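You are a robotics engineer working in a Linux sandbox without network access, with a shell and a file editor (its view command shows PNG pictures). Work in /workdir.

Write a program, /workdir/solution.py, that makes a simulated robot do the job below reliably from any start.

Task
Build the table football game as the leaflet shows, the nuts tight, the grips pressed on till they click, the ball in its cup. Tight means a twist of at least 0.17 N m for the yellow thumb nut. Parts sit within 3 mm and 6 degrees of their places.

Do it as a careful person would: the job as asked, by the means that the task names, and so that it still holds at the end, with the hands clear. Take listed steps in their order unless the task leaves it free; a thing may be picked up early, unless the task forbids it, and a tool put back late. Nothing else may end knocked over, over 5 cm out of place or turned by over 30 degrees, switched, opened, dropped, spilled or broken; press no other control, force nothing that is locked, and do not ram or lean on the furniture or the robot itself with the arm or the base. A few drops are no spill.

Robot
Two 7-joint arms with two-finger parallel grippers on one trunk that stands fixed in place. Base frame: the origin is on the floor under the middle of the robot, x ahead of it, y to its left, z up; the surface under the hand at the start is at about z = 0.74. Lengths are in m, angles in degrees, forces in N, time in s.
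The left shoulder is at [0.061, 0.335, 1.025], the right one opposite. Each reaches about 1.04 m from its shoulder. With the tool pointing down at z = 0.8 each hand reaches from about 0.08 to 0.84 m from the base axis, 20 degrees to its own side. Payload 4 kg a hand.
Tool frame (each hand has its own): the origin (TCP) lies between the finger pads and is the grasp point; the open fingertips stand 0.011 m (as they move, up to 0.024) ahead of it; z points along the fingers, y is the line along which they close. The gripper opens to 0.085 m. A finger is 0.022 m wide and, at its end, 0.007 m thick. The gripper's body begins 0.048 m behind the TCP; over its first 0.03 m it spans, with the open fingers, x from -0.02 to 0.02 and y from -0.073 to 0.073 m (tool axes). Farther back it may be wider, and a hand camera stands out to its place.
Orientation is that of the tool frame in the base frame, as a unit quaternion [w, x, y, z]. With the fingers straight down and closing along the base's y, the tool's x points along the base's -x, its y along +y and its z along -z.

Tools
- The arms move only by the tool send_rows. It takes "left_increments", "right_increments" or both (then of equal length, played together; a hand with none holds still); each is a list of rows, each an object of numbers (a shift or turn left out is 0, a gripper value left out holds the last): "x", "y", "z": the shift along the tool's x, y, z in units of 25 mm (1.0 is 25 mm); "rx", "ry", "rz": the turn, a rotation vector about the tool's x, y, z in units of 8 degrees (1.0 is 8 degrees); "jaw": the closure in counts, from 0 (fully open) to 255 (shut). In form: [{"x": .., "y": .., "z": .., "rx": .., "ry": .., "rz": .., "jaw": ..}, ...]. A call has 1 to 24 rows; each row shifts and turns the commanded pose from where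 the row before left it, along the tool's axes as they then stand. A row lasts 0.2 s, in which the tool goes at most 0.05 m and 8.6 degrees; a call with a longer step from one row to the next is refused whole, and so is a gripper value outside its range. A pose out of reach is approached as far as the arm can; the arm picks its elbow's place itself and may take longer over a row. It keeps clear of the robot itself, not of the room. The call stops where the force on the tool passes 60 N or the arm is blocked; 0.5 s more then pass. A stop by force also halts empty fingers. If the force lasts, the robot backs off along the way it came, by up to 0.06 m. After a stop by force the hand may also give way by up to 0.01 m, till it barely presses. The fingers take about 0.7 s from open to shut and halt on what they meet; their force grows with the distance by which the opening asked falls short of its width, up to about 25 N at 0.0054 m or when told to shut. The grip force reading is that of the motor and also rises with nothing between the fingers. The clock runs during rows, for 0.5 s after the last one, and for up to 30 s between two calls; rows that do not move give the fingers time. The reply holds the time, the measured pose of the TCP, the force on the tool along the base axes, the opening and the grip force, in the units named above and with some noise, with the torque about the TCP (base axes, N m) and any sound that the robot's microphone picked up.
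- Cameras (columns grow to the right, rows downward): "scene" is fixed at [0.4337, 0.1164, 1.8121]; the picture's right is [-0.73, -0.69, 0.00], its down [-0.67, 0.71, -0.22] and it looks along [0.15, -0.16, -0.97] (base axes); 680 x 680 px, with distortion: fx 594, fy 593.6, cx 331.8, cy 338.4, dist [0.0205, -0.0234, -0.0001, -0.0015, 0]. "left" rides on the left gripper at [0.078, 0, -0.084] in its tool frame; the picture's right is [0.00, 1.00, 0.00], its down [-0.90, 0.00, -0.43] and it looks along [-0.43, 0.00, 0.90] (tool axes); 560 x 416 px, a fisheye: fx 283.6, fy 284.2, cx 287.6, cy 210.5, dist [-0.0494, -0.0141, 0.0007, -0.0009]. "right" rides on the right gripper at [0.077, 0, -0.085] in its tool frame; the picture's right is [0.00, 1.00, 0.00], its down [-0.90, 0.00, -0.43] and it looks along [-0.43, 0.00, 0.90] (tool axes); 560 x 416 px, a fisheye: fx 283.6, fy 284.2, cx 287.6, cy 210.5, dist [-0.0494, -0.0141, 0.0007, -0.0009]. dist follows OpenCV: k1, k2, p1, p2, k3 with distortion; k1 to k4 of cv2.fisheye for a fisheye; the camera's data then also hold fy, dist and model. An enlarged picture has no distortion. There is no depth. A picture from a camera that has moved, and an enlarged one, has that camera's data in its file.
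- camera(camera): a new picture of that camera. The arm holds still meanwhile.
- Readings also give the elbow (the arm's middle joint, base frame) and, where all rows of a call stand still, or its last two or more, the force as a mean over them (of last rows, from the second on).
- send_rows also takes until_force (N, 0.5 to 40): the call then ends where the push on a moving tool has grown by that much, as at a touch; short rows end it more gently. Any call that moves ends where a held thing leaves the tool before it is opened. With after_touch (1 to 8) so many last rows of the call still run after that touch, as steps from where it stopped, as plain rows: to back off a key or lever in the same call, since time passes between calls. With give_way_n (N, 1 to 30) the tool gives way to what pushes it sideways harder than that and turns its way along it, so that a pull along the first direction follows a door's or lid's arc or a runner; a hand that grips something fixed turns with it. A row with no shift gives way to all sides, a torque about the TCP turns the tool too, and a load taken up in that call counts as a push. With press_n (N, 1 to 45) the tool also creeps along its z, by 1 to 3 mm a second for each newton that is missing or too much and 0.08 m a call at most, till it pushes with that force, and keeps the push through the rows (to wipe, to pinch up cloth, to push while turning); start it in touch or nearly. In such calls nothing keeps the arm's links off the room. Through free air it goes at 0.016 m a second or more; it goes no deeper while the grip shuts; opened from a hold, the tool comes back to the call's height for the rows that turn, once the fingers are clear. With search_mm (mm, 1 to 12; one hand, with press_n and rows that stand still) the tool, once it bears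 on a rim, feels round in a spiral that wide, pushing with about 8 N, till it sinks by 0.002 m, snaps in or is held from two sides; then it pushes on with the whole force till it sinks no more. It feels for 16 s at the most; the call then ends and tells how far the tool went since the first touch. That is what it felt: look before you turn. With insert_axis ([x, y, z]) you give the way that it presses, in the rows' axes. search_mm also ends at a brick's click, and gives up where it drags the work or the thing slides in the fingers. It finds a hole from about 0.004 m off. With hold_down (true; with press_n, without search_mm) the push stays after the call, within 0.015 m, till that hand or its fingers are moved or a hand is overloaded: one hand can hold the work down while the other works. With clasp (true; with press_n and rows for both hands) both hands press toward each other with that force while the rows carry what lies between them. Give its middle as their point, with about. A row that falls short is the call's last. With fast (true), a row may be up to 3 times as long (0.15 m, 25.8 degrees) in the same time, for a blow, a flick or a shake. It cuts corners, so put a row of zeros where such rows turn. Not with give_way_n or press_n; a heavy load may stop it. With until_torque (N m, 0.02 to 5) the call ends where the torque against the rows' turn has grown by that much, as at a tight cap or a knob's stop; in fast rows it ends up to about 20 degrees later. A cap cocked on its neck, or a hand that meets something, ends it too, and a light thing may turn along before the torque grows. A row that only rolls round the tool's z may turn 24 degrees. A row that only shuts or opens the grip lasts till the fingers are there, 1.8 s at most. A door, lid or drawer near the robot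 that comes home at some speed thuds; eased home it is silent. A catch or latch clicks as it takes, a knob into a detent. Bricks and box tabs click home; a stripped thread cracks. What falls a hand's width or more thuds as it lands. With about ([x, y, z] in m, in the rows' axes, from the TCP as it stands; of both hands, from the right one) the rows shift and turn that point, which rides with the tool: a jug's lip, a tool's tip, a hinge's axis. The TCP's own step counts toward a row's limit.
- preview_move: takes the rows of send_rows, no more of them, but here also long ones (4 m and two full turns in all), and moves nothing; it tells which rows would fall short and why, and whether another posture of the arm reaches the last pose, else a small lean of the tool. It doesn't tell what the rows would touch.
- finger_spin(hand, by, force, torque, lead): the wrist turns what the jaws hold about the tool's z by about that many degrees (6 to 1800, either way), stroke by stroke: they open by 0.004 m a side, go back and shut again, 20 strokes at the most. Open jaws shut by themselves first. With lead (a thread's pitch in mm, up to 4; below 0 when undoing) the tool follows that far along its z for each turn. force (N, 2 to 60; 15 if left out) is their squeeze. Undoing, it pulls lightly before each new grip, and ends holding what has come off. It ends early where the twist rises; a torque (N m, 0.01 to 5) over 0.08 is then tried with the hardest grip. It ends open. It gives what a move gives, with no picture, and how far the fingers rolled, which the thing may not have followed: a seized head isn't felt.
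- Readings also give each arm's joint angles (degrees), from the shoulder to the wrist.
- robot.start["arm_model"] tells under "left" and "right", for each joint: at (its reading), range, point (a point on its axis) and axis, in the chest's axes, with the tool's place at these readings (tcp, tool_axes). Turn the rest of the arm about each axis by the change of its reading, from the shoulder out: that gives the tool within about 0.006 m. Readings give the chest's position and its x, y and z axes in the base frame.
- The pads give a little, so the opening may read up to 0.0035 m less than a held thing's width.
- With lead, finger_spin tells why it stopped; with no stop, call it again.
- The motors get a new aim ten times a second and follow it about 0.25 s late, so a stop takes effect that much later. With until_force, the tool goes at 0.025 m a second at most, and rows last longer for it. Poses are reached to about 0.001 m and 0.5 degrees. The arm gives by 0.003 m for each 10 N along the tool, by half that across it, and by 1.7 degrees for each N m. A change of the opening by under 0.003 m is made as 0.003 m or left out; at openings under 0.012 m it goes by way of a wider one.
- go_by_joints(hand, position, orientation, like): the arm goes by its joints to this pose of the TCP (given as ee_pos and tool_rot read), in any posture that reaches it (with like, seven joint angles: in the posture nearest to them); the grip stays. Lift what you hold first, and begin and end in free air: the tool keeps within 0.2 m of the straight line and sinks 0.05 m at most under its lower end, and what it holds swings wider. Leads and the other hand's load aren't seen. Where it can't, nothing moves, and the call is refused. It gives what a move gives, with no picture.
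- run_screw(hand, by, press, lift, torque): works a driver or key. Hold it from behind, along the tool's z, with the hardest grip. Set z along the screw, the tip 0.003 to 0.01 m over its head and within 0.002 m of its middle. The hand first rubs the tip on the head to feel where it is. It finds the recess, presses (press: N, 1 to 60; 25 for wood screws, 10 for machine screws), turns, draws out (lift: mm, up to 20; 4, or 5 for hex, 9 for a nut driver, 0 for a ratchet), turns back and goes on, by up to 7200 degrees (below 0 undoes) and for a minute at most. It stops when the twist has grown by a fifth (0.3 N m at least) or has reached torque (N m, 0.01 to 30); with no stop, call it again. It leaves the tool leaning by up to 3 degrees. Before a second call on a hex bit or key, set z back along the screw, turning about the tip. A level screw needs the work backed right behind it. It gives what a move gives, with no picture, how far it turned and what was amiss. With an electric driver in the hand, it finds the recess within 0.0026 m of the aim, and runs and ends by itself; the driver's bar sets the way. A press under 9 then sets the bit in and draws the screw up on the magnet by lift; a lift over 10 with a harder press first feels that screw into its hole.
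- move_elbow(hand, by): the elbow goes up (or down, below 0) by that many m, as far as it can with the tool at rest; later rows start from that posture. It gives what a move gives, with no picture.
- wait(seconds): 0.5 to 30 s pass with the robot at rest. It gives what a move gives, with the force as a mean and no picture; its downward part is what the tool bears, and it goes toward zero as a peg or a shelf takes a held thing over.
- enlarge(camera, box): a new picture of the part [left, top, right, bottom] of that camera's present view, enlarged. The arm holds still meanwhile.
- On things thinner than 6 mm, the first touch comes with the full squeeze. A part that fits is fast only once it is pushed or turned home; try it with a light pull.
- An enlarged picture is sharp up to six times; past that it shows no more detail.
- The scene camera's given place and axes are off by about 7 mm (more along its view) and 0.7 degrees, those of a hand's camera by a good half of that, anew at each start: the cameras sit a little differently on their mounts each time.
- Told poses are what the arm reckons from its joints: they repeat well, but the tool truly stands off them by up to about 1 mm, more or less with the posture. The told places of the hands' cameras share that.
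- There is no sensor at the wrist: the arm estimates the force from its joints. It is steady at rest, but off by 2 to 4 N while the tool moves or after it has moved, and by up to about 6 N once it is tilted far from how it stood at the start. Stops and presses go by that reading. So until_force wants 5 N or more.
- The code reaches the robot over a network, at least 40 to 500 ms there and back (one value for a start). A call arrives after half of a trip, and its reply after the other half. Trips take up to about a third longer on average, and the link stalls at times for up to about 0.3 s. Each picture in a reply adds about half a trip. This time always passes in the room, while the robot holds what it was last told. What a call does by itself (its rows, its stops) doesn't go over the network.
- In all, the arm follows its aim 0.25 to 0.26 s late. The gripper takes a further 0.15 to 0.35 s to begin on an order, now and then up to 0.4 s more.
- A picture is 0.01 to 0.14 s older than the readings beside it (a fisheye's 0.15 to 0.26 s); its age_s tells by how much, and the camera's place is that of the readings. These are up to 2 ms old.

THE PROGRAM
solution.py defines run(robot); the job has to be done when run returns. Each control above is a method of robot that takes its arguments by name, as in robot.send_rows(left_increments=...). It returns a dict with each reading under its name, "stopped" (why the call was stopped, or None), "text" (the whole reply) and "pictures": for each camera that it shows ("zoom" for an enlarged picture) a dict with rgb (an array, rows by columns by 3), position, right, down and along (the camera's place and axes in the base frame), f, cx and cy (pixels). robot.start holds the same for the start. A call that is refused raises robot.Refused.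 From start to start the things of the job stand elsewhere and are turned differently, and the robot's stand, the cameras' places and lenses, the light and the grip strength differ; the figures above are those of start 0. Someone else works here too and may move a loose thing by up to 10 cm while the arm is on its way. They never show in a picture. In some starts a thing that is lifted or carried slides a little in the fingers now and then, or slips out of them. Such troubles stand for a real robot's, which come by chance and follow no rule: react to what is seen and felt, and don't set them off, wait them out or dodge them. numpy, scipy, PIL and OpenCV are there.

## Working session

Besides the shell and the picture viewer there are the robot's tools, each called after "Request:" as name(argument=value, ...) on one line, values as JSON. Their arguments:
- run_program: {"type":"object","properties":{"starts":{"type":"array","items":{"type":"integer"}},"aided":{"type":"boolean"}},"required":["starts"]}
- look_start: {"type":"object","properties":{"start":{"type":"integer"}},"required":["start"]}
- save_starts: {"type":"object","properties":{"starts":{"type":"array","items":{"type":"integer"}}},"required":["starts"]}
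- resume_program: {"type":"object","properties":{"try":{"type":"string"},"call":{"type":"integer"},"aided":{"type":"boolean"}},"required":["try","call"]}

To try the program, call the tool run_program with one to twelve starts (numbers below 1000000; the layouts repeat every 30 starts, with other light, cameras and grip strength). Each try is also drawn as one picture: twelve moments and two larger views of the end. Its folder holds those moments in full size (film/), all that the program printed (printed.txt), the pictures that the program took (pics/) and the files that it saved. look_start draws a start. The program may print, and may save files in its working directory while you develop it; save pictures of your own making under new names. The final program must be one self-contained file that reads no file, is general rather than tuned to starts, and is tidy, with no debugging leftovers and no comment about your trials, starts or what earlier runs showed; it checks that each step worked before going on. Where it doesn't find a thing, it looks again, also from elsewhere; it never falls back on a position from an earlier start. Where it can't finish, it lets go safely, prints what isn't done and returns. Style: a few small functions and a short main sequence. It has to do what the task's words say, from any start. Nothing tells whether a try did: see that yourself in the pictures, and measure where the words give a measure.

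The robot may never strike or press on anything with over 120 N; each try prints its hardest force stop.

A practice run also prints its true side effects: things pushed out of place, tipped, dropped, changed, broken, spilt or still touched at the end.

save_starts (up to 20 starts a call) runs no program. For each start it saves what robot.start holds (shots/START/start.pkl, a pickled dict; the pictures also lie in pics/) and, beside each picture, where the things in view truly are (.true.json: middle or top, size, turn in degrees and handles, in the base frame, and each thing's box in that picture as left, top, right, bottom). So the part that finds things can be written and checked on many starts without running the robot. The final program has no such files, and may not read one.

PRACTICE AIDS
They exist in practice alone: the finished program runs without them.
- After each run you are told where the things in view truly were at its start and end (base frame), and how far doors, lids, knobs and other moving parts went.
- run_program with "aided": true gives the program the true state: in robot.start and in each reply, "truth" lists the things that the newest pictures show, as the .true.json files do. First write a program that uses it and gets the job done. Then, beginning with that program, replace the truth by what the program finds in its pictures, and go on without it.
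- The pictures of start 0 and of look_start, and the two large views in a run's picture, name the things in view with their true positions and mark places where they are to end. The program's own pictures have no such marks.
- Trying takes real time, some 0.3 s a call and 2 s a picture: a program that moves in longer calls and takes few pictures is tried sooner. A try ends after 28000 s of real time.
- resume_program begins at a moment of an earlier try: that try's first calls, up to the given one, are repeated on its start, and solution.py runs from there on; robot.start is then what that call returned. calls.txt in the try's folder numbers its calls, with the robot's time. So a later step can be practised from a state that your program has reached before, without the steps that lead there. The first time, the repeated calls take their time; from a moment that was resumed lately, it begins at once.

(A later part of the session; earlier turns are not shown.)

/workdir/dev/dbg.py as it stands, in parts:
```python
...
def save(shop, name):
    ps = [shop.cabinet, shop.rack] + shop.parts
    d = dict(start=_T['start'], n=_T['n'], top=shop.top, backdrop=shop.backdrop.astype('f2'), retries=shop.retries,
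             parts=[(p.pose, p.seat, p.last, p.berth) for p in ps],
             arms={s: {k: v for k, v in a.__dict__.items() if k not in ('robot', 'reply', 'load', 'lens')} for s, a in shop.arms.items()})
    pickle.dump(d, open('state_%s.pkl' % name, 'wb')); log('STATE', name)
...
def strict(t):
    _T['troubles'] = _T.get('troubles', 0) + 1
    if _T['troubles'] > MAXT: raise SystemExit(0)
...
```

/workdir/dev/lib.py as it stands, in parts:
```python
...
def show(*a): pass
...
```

Request:
run_program(starts=[246,247,248,249,250,251,252,253,254,255])

```text
start 246: the program ran to its end; ended at 2259 s after 783 calls; force stops 0; side effects: none; picture: runs/057_start246/film.png
truly, at the start (base frame, m): football cabinet middle [0.741, 0.033, 0.784], turned -94.0 degrees; red defence rod middle [0.713, 0.334, 0.783], turned -90.0 degrees; blue attack rod middle [0.736, 0.294, 0.783], turned 90.0 degrees; red attack rod middle [0.713, 0.426, 0.783], turned -90.0 degrees; blue defence rod middle [0.736, 0.386, 0.783], turned 90.0 degrees; red goal middle [0.651, -0.214, 0.766], turned 101.0 degrees; red score bar middle [0.567, -0.205, 0.757], turned -4.0 degrees; top rail middle [0.503, 0.027, 0.746], turned -92.0 degrees; blue goal middle [0.669, -0.463, 0.766], turned -161.0 degrees; blue score bar middle [0.544, -0.442, 0.757], turned 52.0 degrees; top rail middle [0.595, 0.107, 0.746], turned -88.0 degrees; small ball middle [0.623, 0.36, 0.795], turned -90.0 degrees; red rod grip middle [0.764, -0.314, 0.749], turned -89.0 degrees; blue rod grip middle [0.76, -0.237, 0.749], turned 57.0 degrees; red rod grip middle [0.688, -0.295, 0.749], turned -77.0 degrees; blue rod grip middle [0.588, -0.322, 0.749], turned 109.0 degrees
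truly, at the end (base frame, m): football cabinet middle [0.529, -0.058, 0.784], turned -91.0 degrees; red defence rod middle [0.534, 0.041, 0.786], turned -90.0 degrees; blue attack rod middle [0.556, -0.025, 0.786], turned 89.0 degrees; red attack rod middle [0.532, -0.091, 0.786], turned -90.0 degrees; blue defence rod middle [0.554, -0.155, 0.786], turned 89.0 degrees; red goal middle [0.546, 0.1, 0.778], turned 89.0 degrees; red score bar middle [0.546, 0.088, 0.821], turned -90.0 degrees; top rail middle [0.458, -0.057, 0.81], turned -91.0 degrees; blue goal middle [0.543, -0.216, 0.778], turned -91.0 degrees; blue score bar middle [0.543, -0.205, 0.821], turned 90.0 degrees; top rail middle [0.629, -0.058, 0.81], turned -91.0 degrees; small ball middle [0.437, -0.056, 0.795], turned -90.0 degrees; red rod grip middle [0.406, -0.09, 0.798], turned -90.0 degrees; blue rod grip middle [0.681, -0.158, 0.798], turned 89.0 degrees; red rod grip middle [0.407, 0.042, 0.798], turned -90.0 degrees; blue rod grip middle [0.683, -0.027, 0.798], turned 89.0 degrees
red goal: no way down to the red goal (stopped in row 3 (right hand): the force on the tool changed by as much as was asked)
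The game is built.

start 247: the program ran to its end; ended at 2437 s after 776 calls; force stops 0; side effects: none; picture: runs/057_start247/film.png
truly, at the start (base frame, m): football cabinet middle [0.723, 0.069, 0.784], turned -100.0 degrees; red defence rod middle [0.663, 0.334, 0.783], turned -90.0 degrees; blue attack rod middle [0.686, 0.294, 0.783], turned 90.0 degrees; red attack rod middle [0.663, 0.426, 0.783], turned -90.0 degrees; blue defence rod middle [0.686, 0.386, 0.783], turned 90.0 degrees; red goal middle [0.718, -0.386, 0.766], turned -46.0 degrees; red score bar middle [0.495, -0.196, 0.757], turned 6.0 degrees; top rail middle [0.466, 0.062, 0.746], turned 87.0 degrees; blue goal middle [0.587, -0.461, 0.766], turned 24.0 degrees; blue score bar middle [0.535, -0.143, 0.757], turned 4.0 degrees; top rail middle [0.528, 0.113, 0.746], turned -93.0 degrees; small ball middle [0.573, 0.36, 0.795], turned -90.0 degrees; red rod grip middle [0.788, -0.286, 0.749], turned -109.0 degrees; blue rod grip middle [0.658, -0.289, 0.749], turned 71.0 degrees; red rod grip middle [0.565, -0.304, 0.749], turned -104.0 degrees; blue rod grip middle [0.469, -0.305, 0.749], turned 81.0 degrees
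truly, at the end (base frame, m): football cabinet middle [0.496, -0.058, 0.784], turned -91.0 degrees; red defence rod middle [0.501, 0.041, 0.786], turned -90.0 degrees; blue attack rod middle [0.524, -0.026, 0.786], turned 89.0 degrees; red attack rod middle [0.5, -0.091, 0.786], turned -90.0 degrees; blue defence rod middle [0.521, -0.157, 0.786], turned 90.0 degrees; red goal middle [0.512, 0.099, 0.778], turned 90.0 degrees; red score bar middle [0.513, 0.088, 0.821], turned -90.0 degrees; top rail middle [0.425, -0.057, 0.81], turned 90.0 degrees; blue goal middle [0.509, -0.215, 0.778], turned -91.0 degrees; blue score bar middle [0.509, -0.204, 0.821], turned -90.0 degrees; top rail middle [0.596, -0.06, 0.81], turned -91.0 degrees; small ball middle [0.403, -0.058, 0.795], turned -91.0 degrees; red rod grip middle [0.374, -0.091, 0.798], turned -90.0 degrees; blue rod grip middle [0.648, -0.158, 0.798], turned 90.0 degrees; red rod grip middle [0.374, 0.042, 0.798], turned -90.0 degrees; blue rod grip middle [0.65, -0.027, 0.798], turned 89.0 degrees
The game is built.

start 248: the program ran to its end; ended at 2566 s after 864 calls; force stops 0; side effects: none; picture: runs/057_start248/film.png
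truly, at the start (base frame, m): football cabinet middle [0.715, 0.151, 0.784], turned -68.0 degrees; red defence rod middle [0.664, 0.434, 0.783], turned -90.0 degrees; blue attack rod middle [0.686, 0.394, 0.783], turned 90.0 degrees; red attack rod middle [0.664, 0.526, 0.783], turned -90.0 degrees; blue defence rod middle [0.686, 0.486, 0.783], turned 90.0 degrees; red goal middle [0.593, -0.119, 0.766], turned 159.0 degrees; red score bar middle [0.651, -0.407, 0.757], turned 31.0 degrees; top rail middle [0.462, 0.201, 0.746], turned 89.0 degrees; blue goal middle [0.848, -0.182, 0.766], turned 149.0 degrees; blue score bar middle [0.819, -0.31, 0.757], turned 71.0 degrees; top rail middle [0.518, 0.179, 0.746], turned -92.0 degrees; small ball middle [0.573, 0.46, 0.795], turned -90.0 degrees; red rod grip middle [0.726, -0.111, 0.749], turned -127.0 degrees; blue rod grip middle [0.733, -0.193, 0.749], turned 103.0 degrees; red rod grip middle [0.474, -0.142, 0.749], turned -118.0 degrees; blue rod grip middle [0.545, -0.22, 0.749], turned 119.0 degrees
truly, at the end (base frame, m): football cabinet middle [0.497, -0.053, 0.784], turned -90.0 degrees; red defence rod middle [0.5, 0.046, 0.786], turned -90.0 degrees; blue attack rod middle [0.524, -0.02, 0.786], turned 90.0 degrees; red attack rod middle [0.501, -0.086, 0.786], turned -89.0 degrees; blue defence rod middle [0.524, -0.151, 0.786], turned 91.0 degrees; red goal middle [0.511, 0.105, 0.778], turned 91.0 degrees; red score bar middle [0.512, 0.093, 0.821], turned 90.0 degrees; top rail middle [0.426, -0.053, 0.81], turned 90.0 degrees; blue goal middle [0.513, -0.21, 0.778], turned -90.0 degrees; blue score bar middle [0.513, -0.198, 0.821], turned 90.0 degrees; top rail middle [0.597, -0.052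, 0.81], turned 90.0 degrees; small ball middle [0.404, -0.053, 0.795], turned -90.0 degrees; red rod grip middle [0.375, -0.087, 0.798], turned -89.0 degrees; blue rod grip middle [0.651, -0.15, 0.798], turned 91.0 degrees; red rod grip middle [0.374, 0.045, 0.798], turned -90.0 degrees; blue rod grip middle [0.65, -0.019, 0.798], turned 90.0 degrees
red goal: the fingers missed the thumb nut
The game is built.

start 249: the program ran to its end; ended at 2295 s after 815 calls; force stops 0; side effects: none; picture: runs/057_start249/film.png
truly, at the start (base frame, m): football cabinet middle [0.718, 0.027, 0.784], turned 83.0 degrees; red defence rod middle [0.663, 0.284, 0.783], turned -90.0 degrees; blue attack rod middle [0.686, 0.244, 0.783], turned 90.0 degrees; red attack rod middle [0.663, 0.376, 0.783], turned -90.0 degrees; blue defence rod middle [0.686, 0.336, 0.783], turned 90.0 degrees; red goal middle [0.568, -0.246, 0.766], turned 99.0 degrees; red score bar middle [0.477, -0.23, 0.757], turned -22.0 degrees; top rail middle [0.452, 0.021, 0.746], turned 88.0 degrees; blue goal middle [0.772, -0.241, 0.766], turned 163.0 degrees; blue score bar middle [0.505, -0.491, 0.757], turned 99.0 degrees; top rail middle [0.508, 0.0, 0.746], turned -89.0 degrees; small ball middle [0.573, 0.31, 0.795], turned -90.0 degrees; red rod grip middle [0.716, -0.347, 0.749], turned -97.0 degrees; blue rod grip middle [0.664, -0.247, 0.749], turned 83.0 degrees; red rod grip middle [0.629, -0.34, 0.749], turned -64.0 degrees; blue rod grip middle [0.477, -0.327, 0.749], turned 72.0 degrees
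truly, at the end (base frame, m): football cabinet middle [0.527, -0.06, 0.784], turned 89.0 degrees; red defence rod middle [0.523, -0.159, 0.786], turned 89.0 degrees; blue attack rod middle [0.501, -0.092, 0.786], turned -91.0 degrees; red attack rod middle [0.525, -0.027, 0.786], turned 89.0 degrees; blue defence rod middle [0.501, 0.039, 0.786], turned -91.0 degrees; red goal middle [0.51, -0.216, 0.778], turned -91.0 degrees; red score bar middle [0.51, -0.205, 0.821], turned -91.0 degrees; top rail middle [0.427, -0.059, 0.81], turned 89.0 degrees; blue goal middle [0.515, 0.098, 0.778], turned 89.0 degrees; blue score bar middle [0.515, 0.087, 0.821], turned 89.0 degrees; top rail middle [0.599, -0.062, 0.81], turned -91.0 degrees; small ball middle [0.621, -0.061, 0.795], turned -91.0 degrees; red rod grip middle [0.649, -0.16, 0.798], turned 89.0 degrees; blue rod grip middle [0.375, 0.043, 0.798], turned -91.0 degrees; red rod grip middle [0.651, -0.028, 0.798], turned 89.0 degrees; blue rod grip middle [0.374, -0.09, 0.798], turned -91.0 degrees
The game is built.

start 250: the program ran to its end; ended at 2112 s after 697 calls; force stops 0; side effects: tf nut1 on the floor; picture: runs/057_start250/film.png
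truly, at the start (base frame, m): football cabinet middle [0.679, -0.041, 0.784], turned -91.0 degrees; red defence rod middle [0.663, 0.234, 0.783], turned -90.0 degrees; blue attack rod middle [0.686, 0.194, 0.783], turned 90.0 degrees; red attack rod middle [0.663, 0.326, 0.783], turned -90.0 degrees; blue defence rod middle [0.686, 0.286, 0.783], turned 90.0 degrees; red goal middle [0.611, -0.31, 0.766], turned 68.0 degrees; red score bar middle [0.553, -0.569, 0.757], turned 69.0 degrees; top rail middle [0.449, -0.042, 0.746], turned -87.0 degrees; blue goal middle [0.776, -0.311, 0.766], turned -158.0 degrees; blue score bar middle [0.488, -0.273, 0.757], turned 0.0 degrees; top rail middle [0.511, -0.047, 0.746], turned -87.0 degrees; small ball middle [0.573, 0.26, 0.795], turned -90.0 degrees; red rod grip middle [0.759, -0.404, 0.749], turned -101.0 degrees; blue rod grip middle [0.651, -0.389, 0.749], turned 92.0 degrees; red rod grip middle [0.592, -0.448, 0.749], turned -107.0 degrees; blue rod grip middle [0.55, -0.384, 0.749], turned 80.0 degrees
truly, at the end (base frame, m): football cabinet middle [0.499, -0.06, 0.784], turned -92.0 degrees; red defence rod middle [0.505, 0.039, 0.786], turned -92.0 degrees; blue attack rod middle [0.527, -0.028, 0.786], turned 89.0 degrees; red attack rod middle [0.502, -0.092, 0.786], turned -92.0 degrees; blue defence rod middle [0.523, -0.159, 0.786], turned 88.0 degrees; red goal middle [0.517, 0.098, 0.778], turned 88.0 degrees; red score bar middle [0.553, -0.569, 0.757], turned 69.0 degrees; top rail middle [0.427, -0.059, 0.81], turned -91.0 degrees; blue goal middle [0.509, -0.217, 0.778], turned -91.0 degrees; blue score bar middle [0.649, -0.557, 0.757], turned -135.0 degrees; top rail middle [0.599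, -0.063, 0.81], turned -91.0 degrees; small ball middle [0.573, 0.26, 0.795], turned -90.0 degrees; red rod grip middle [0.759, -0.404, 0.749], turned -101.0 degrees; blue rod grip middle [0.651, -0.389, 0.749], turned 92.0 degrees; red rod grip middle [0.592, -0.448, 0.749], turned -107.0 degrees; blue rod grip middle [0.55, -0.384, 0.749], turned 80.0 degrees
thumb nut: the thumb nut slipped out of the fingers
thumb nut: the thumb nut isn't found
thumb nut: the thumb nut isn't found
thumb nut: the thumb nut isn't found
thumb nut: the thumb nut isn't found
thumb nut: the thumb nut isn't found
thumb nut: the thumb nut isn't found
thumb nut: the thumb nut isn't found
Not mounted: thumb nut, red grip, red grip, blue grip, blue grip, red score bar, blue score bar, small ball

start 251: the program ran to its end; ended at 2508 s after 824 calls; force stops 0; side effects: none; picture: runs/057_start251/film.png
truly, at the start (base frame, m): football cabinet middle [0.706, 0.058, 0.784], turned -92.0 degrees; red defence rod middle [0.663, 0.334, 0.783], turned -90.0 degrees; blue attack rod middle [0.686, 0.294, 0.783], turned 90.0 degrees; red attack rod middle [0.663, 0.426, 0.783], turned -90.0 degrees; blue defence rod middle [0.686, 0.386, 0.783], turned 90.0 degrees; red goal middle [0.561, -0.234, 0.766], turned 111.0 degrees; red score bar middle [0.796, -0.167, 0.757], turned -84.0 degrees; top rail middle [0.47, 0.149, 0.746], turned 90.0 degrees; blue goal middle [0.876, -0.351, 0.766], turned -85.0 degrees; blue score bar middle [0.46, -0.1, 0.757], turned 172.0 degrees; top rail middle [0.521, 0.013, 0.746], turned -96.0 degrees; small ball middle [0.573, 0.36, 0.795], turned -90.0 degrees; red rod grip middle [0.711, -0.32, 0.749], turned -72.0 degrees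; blue rod grip middle [0.661, -0.183, 0.749], turned 117.0 degrees; red rod grip middle [0.459, -0.211, 0.749], turned -81.0 degrees; blue rod grip middle [0.589, -0.331, 0.749], turned 81.0 degrees
truly, at the end (base frame, m): football cabinet middle [0.497, -0.059, 0.784], turned -91.0 degrees; red defence rod middle [0.501, 0.04, 0.786], turned -91.0 degrees; blue attack rod middle [0.524, -0.026, 0.786], turned 89.0 degrees; red attack rod middle [0.499, -0.092, 0.786], turned -90.0 degrees; blue defence rod middle [0.522, -0.158, 0.786], turned 89.0 degrees; red goal middle [0.513, 0.099, 0.778], turned 89.0 degrees; red score bar middle [0.514, 0.087, 0.821], turned -91.0 degrees; top rail middle [0.425, -0.059, 0.81], turned 90.0 degrees; blue goal middle [0.511, -0.216, 0.778], turned -91.0 degrees; blue score bar middle [0.51, -0.205, 0.821], turned 89.0 degrees; top rail middle [0.597, -0.06, 0.81], turned -91.0 degrees; small ball middle [0.405, -0.059, 0.795], turned -90.0 degrees; red rod grip middle [0.373, -0.092, 0.798], turned -90.0 degrees; blue rod grip middle [0.651, -0.027, 0.798], turned 89.0 degrees; red rod grip middle [0.375, 0.041, 0.798], turned -91.0 degrees; blue rod grip middle [0.648, -0.159, 0.798], turned 89.0 degrees
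red goal: something is in the way of the red score bar
The game is built.

start 252: the program ran to its end; ended at 2481 s after 815 calls; force stops 0; side effects: none; picture: runs/057_start252/film.png
truly, at the start (base frame, m): football cabinet middle [0.717, 0.118, 0.784], turned -86.0 degrees; red defence rod middle [0.714, 0.384, 0.783], turned -90.0 degrees; blue attack rod middle [0.736, 0.344, 0.783], turned 90.0 degrees; red attack rod middle [0.714, 0.476, 0.783], turned -90.0 degrees; blue defence rod middle [0.736, 0.436, 0.783], turned 90.0 degrees; red goal middle [0.716, -0.129, 0.766], turned 90.0 degrees; red score bar middle [0.51, -0.135, 0.757], turned 3.0 degrees; top rail middle [0.506, 0.092, 0.746], turned -84.0 degrees; blue goal middle [0.854, -0.188, 0.766], turned 84.0 degrees; blue score bar middle [0.557, -0.115, 0.757], turned 176.0 degrees; top rail middle [0.567, 0.123, 0.746], turned -88.0 degrees; small ball middle [0.623, 0.41, 0.795], turned -90.0 degrees; red rod grip middle [0.727, -0.195, 0.749], turned -69.0 degrees; blue rod grip middle [0.717, -0.256, 0.749], turned 110.0 degrees; red rod grip middle [0.634, -0.238, 0.749], turned -120.0 degrees; blue rod grip middle [0.56, -0.268, 0.749], turned 85.0 degrees
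truly, at the end (base frame, m): football cabinet middle [0.532, -0.053, 0.784], turned -89.0 degrees; red defence rod middle [0.534, 0.046, 0.786], turned -89.0 degrees; blue attack rod middle [0.558, -0.02, 0.786], turned 91.0 degrees; red attack rod middle [0.536, -0.086, 0.786], turned -89.0 degrees; blue defence rod middle [0.561, -0.151, 0.786], turned 91.0 degrees; red goal middle [0.544, 0.105, 0.778], turned 91.0 degrees; red score bar middle [0.545, 0.094, 0.821], turned -89.0 degrees; top rail middle [0.461, -0.053, 0.81], turned -89.0 degrees; blue goal middle [0.548, -0.21, 0.778], turned -90.0 degrees; blue score bar middle [0.549, -0.199, 0.821], turned 91.0 degrees; top rail middle [0.632, -0.05, 0.81], turned -89.0 degrees; small ball middle [0.439, -0.053, 0.795], turned -89.0 degrees; red rod grip middle [0.409, -0.088, 0.798], turned -89.0 degrees; blue rod grip middle [0.687, -0.149, 0.798], turned 91.0 degrees; red rod grip middle [0.407, 0.044, 0.798], turned -89.0 degrees; blue rod grip middle [0.684, -0.018, 0.798], turned 91.0 degrees
The game is built.

start 253: the program ran to its end; ended at 2459 s after 851 calls; force stops 0; side effects: none; picture: runs/057_start253/film.png
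truly, at the start (base frame, m): football cabinet middle [0.783, -0.005, 0.784], turned 88.0 degrees; red defence rod middle [0.663, 0.284, 0.783], turned -90.0 degrees; blue attack rod middle [0.686, 0.244, 0.783], turned 90.0 degrees; red attack rod middle [0.663, 0.376, 0.783], turned -90.0 degrees; blue defence rod middle [0.686, 0.336, 0.783], turned 90.0 degrees; red goal middle [0.674, -0.253, 0.766], turned 18.0 degrees; red score bar middle [0.658, -0.443, 0.757], turned -169.0 degrees; top rail middle [0.475, 0.052, 0.746], turned -93.0 degrees; blue goal middle [0.579, -0.12, 0.766], turned 113.0 degrees; blue score bar middle [0.558, -0.238, 0.757], turned -31.0 degrees; top rail middle [0.513, 0.01, 0.746], turned -90.0 degrees; small ball middle [0.573, 0.31, 0.795], turned -90.0 degrees; red rod grip middle [0.721, -0.332, 0.749], turned -71.0 degrees; blue rod grip middle [0.636, -0.332, 0.749], turned 83.0 degrees; red rod grip middle [0.552, -0.337, 0.749], turned -115.0 degrees; blue rod grip middle [0.523, -0.404, 0.749], turned 75.0 degrees
truly, at the end (base frame, m): football cabinet middle [0.527, -0.056, 0.784], turned 89.0 degrees; red defence rod middle [0.52, -0.155, 0.786], turned 89.0 degrees; blue attack rod middle [0.501, -0.089, 0.786], turned -91.0 degrees; red attack rod middle [0.525, -0.023, 0.786], turned 89.0 degrees; blue defence rod middle [0.504, 0.042, 0.786], turned -91.0 degrees; red goal middle [0.509, -0.213, 0.778], turned -92.0 degrees; red score bar middle [0.51, -0.202, 0.821], turned -91.0 degrees; top rail middle [0.427, -0.055, 0.81], turned -91.0 degrees; blue goal middle [0.516, 0.102, 0.778], turned 89.0 degrees; blue score bar middle [0.516, 0.09, 0.821], turned -91.0 degrees; top rail middle [0.598, -0.058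, 0.81], turned -91.0 degrees; small ball middle [0.621, -0.059, 0.795], turned -92.0 degrees; red rod grip middle [0.646, -0.157, 0.798], turned 89.0 degrees; blue rod grip middle [0.378, 0.045, 0.798], turned -91.0 degrees; red rod grip middle [0.652, -0.026, 0.798], turned 89.0 degrees; blue rod grip middle [0.374, -0.086, 0.798], turned -91.0 degrees
The game is built.

start 254: the program ran to its end; ended at 2518 s after 797 calls; force stops 0; side effects: none; picture: runs/057_start254/film.png
truly, at the start (base frame, m): football cabinet middle [0.691, 0.052, 0.784], turned -91.0 degrees; red defence rod middle [0.663, 0.334, 0.783], turned -90.0 degrees; blue attack rod middle [0.686, 0.294, 0.783], turned 90.0 degrees; red attack rod middle [0.663, 0.426, 0.783], turned -90.0 degrees; blue defence rod middle [0.686, 0.386, 0.783], turned 90.0 degrees; red goal middle [0.61, -0.22, 0.766], turned -36.0 degrees; red score bar middle [0.632, -0.462, 0.757], turned 5.0 degrees; top rail middle [0.46, 0.073, 0.746], turned -93.0 degrees; blue goal middle [0.766, -0.188, 0.766], turned -70.0 degrees; blue score bar middle [0.531, -0.169, 0.757], turned 2.0 degrees; top rail middle [0.555, 0.059, 0.746], turned -89.0 degrees; small ball middle [0.573, 0.36, 0.795], turned -90.0 degrees; red rod grip middle [0.708, -0.308, 0.749], turned -86.0 degrees; blue rod grip middle [0.634, -0.321, 0.749], turned 88.0 degrees; red rod grip middle [0.55, -0.31, 0.749], turned -96.0 degrees; blue rod grip middle [0.552, -0.364, 0.749], turned 118.0 degrees
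truly, at the end (base frame, m): football cabinet middle [0.5, -0.054, 0.784], turned -91.0 degrees; red defence rod middle [0.505, 0.044, 0.786], turned -91.0 degrees; blue attack rod middle [0.528, -0.022, 0.786], turned 89.0 degrees; red attack rod middle [0.503, -0.088, 0.786], turned -90.0 degrees; blue defence rod middle [0.525, -0.153, 0.786], turned 89.0 degrees; red goal middle [0.517, 0.103, 0.778], turned 89.0 degrees; red score bar middle [0.517, 0.091, 0.821], turned 89.0 degrees; top rail middle [0.429, -0.054, 0.81], turned -91.0 degrees; blue goal middle [0.513, -0.212, 0.778], turned -91.0 degrees; blue score bar middle [0.513, -0.201, 0.821], turned -91.0 degrees; top rail middle [0.601, -0.056, 0.81], turned -91.0 degrees; small ball middle [0.407, -0.054, 0.795], turned -90.0 degrees; red rod grip middle [0.376, -0.086, 0.798], turned -90.0 degrees; blue rod grip middle [0.652, -0.155, 0.798], turned 89.0 degrees; red rod grip middle [0.378, 0.046, 0.798], turned -91.0 degrees; blue rod grip middle [0.654, -0.024, 0.798], turned 89.0 degrees
The game is built.

start 255: the program ran to its end; ended at 2408 s after 882 calls; force stops 0; side effects: none; picture: runs/057_start255/film.png
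truly, at the start (base frame, m): football cabinet middle [0.733, 0.076, 0.784], turned -100.0 degrees; red defence rod middle [0.664, 0.334, 0.783], turned -90.0 degrees; blue attack rod middle [0.686, 0.294, 0.783], turned 90.0 degrees; red attack rod middle [0.664, 0.426, 0.783], turned -90.0 degrees; blue defence rod middle [0.686, 0.386, 0.783], turned 90.0 degrees; red goal middle [0.711, -0.224, 0.766], turned -12.0 degrees; red score bar middle [0.473, -0.192, 0.757], turned -22.0 degrees; top rail middle [0.451, 0.076, 0.746], turned -87.0 degrees; blue goal middle [0.674, -0.381, 0.766], turned -3.0 degrees; blue score bar middle [0.543, -0.199, 0.757], turned 7.0 degrees; top rail middle [0.566, 0.051, 0.746], turned 91.0 degrees; small ball middle [0.573, 0.36, 0.795], turned -90.0 degrees; red rod grip middle [0.605, -0.222, 0.749], turned -98.0 degrees; blue rod grip middle [0.682, -0.302, 0.749], turned 107.0 degrees; red rod grip middle [0.561, -0.319, 0.749], turned -115.0 degrees; blue rod grip middle [0.488, -0.33, 0.749], turned 93.0 degrees
truly, at the end (base frame, m): football cabinet middle [0.496, -0.057, 0.784], turned -91.0 degrees; red defence rod middle [0.501, 0.041, 0.786], turned -91.0 degrees; blue attack rod middle [0.524, -0.025, 0.786], turned 89.0 degrees; red attack rod middle [0.5, -0.09, 0.786], turned -91.0 degrees; blue defence rod middle [0.52, -0.155, 0.786], turned 89.0 degrees; red goal middle [0.513, 0.1, 0.778], turned 89.0 degrees; red score bar middle [0.514, 0.089, 0.821], turned -91.0 degrees; top rail middle [0.425, -0.055, 0.81], turned -91.0 degrees; blue goal middle [0.508, -0.214, 0.778], turned -91.0 degrees; blue score bar middle [0.509, -0.203, 0.821], turned -91.0 degrees; top rail middle [0.597, -0.058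, 0.81], turned 89.0 degrees; small ball middle [0.402, -0.055, 0.795], turned -91.0 degrees; red rod grip middle [0.374, 0.044, 0.798], turned -91.0 degrees; blue rod grip middle [0.647, -0.158, 0.798], turned 89.0 degrees; red rod grip middle [0.373, -0.088, 0.798], turned -91.0 degrees; blue rod grip middle [0.65, -0.027, 0.798], turned 89.0 degrees
red goal: the red goal isn't where it was
red goal: the blue score bar slipped out of the fingers
The game is built.
```

```bash
cd /workdir; cmp solution.py dev/final_e.py && echo same; cat dev/ends.py
```

```text
same
import sys,glob,cv2,numpy as np,os
ims=[]
for d in sorted(glob.glob(f'/workdir/runs/{sys.argv[1]}_*')):
    f=max(glob.glob(d+'/pics/*_zoom.png'),key=lambda f:int(os.path.basename(f).split('_')[0]))
    im=cv2.resize(cv2.imread(f),(400,400),interpolation=cv2.INTER_AREA);cv2.putText(im,d.split('_')[-1],(4,16),0,0.5,(255,0,255),1);ims.append(im)
while len(ims)%4: ims.append(ims[0]*0)
cv2.imwrite('/workdir/dev/v.png',np.vstack([np.hstack(ims[i:i+4]) for i in range(0,len(ims),4)]))
```

```bash
cd /workdir; cmp solution.py dev/final_e.py && echo same; python3 dev/ends.py 057; python3 - <<'E'
import ast
s=open('/workdir/solution.py').read(); ast.parse(s)
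print(len(s.splitlines()), [w for w in ('open(','pickle','truth','log(','show(','save(','strict(') if w in s])
E
```

```text
same
1774 []
```

View /workdir/dev/v.png

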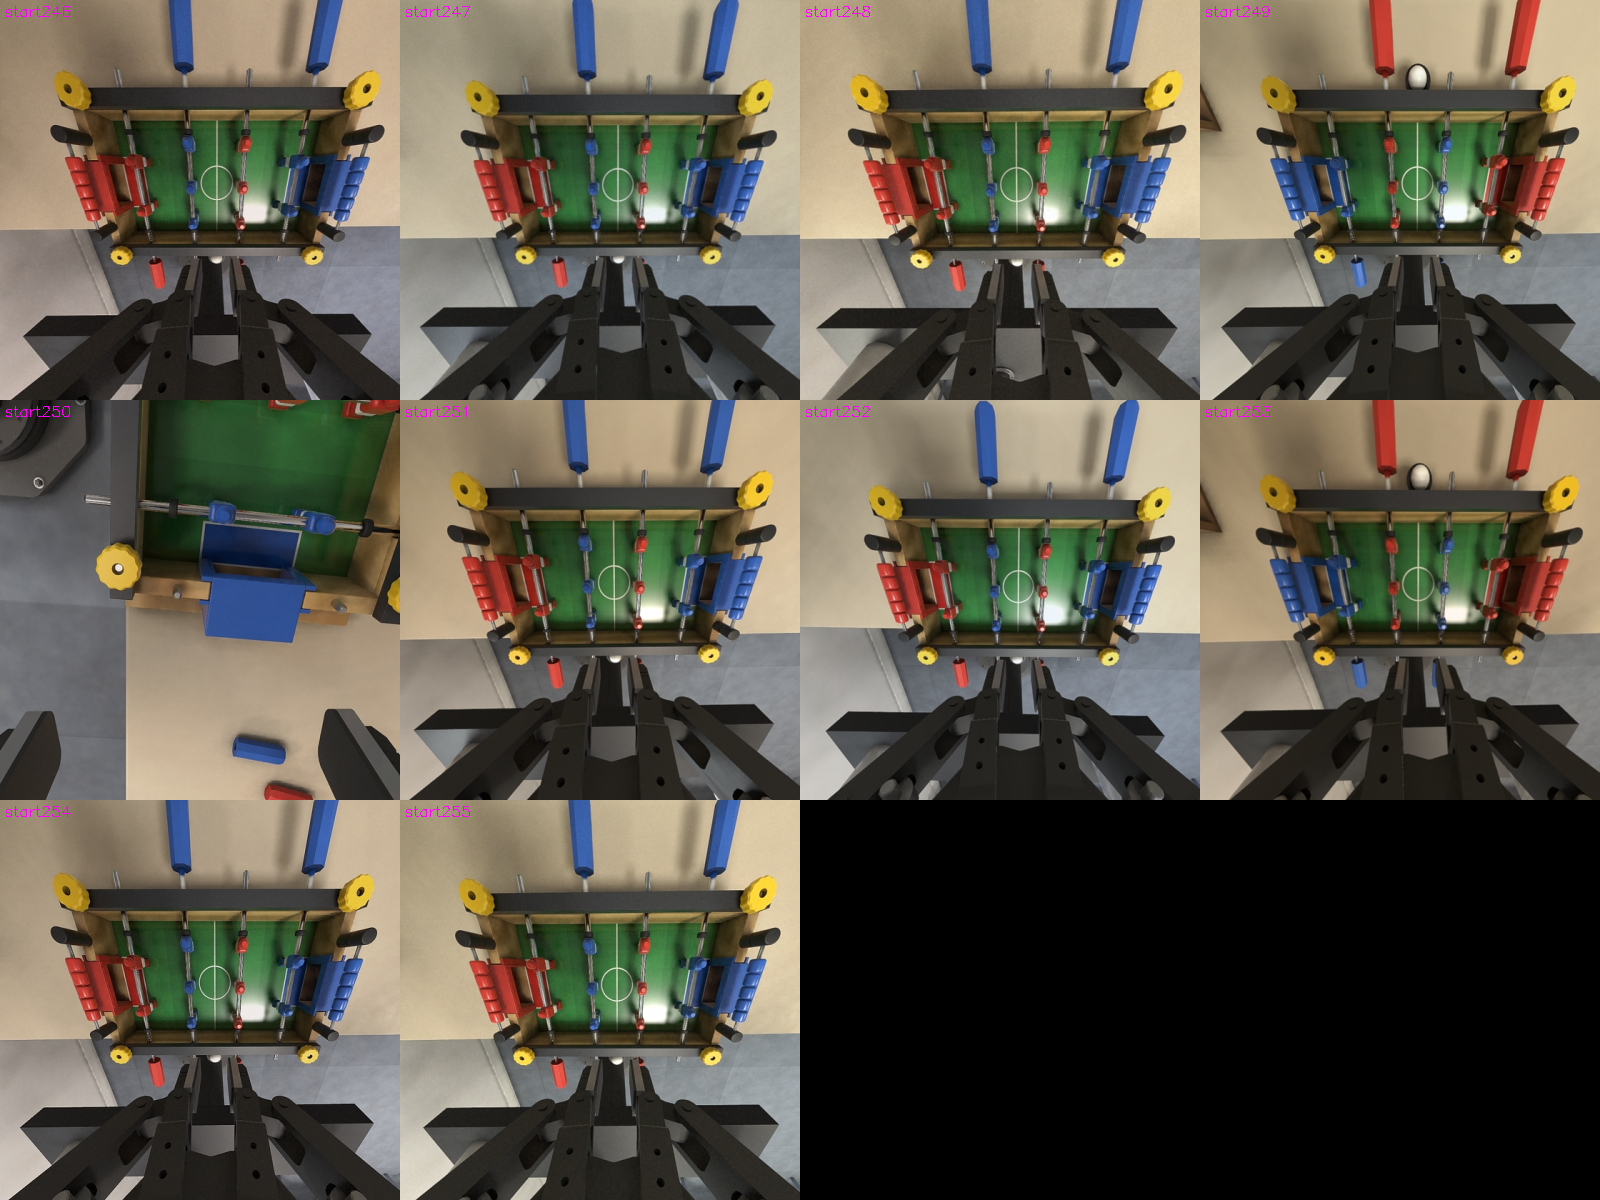

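View /workdir/runs/057_start250/film.png

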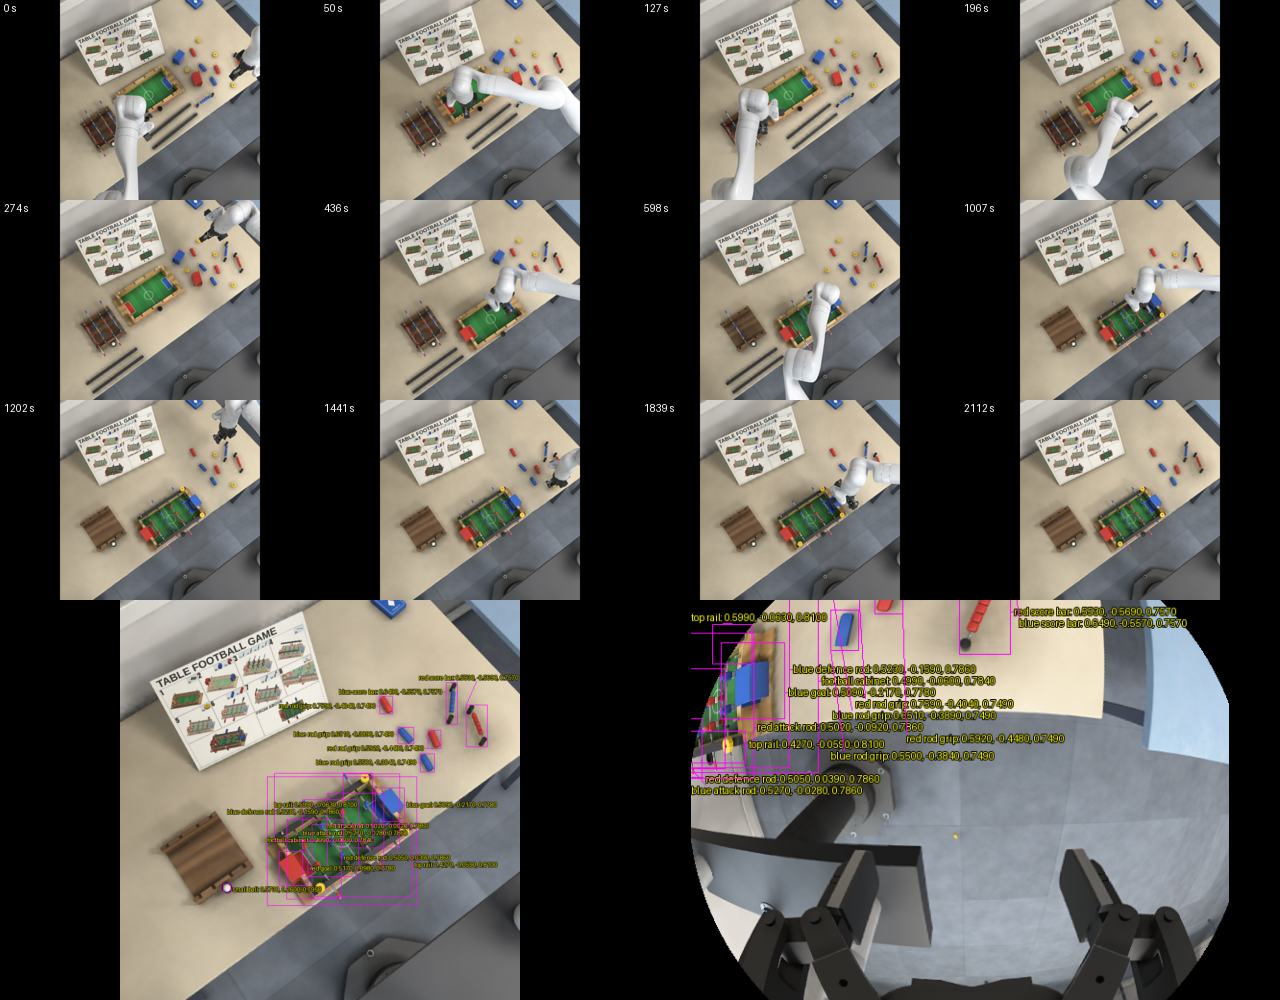

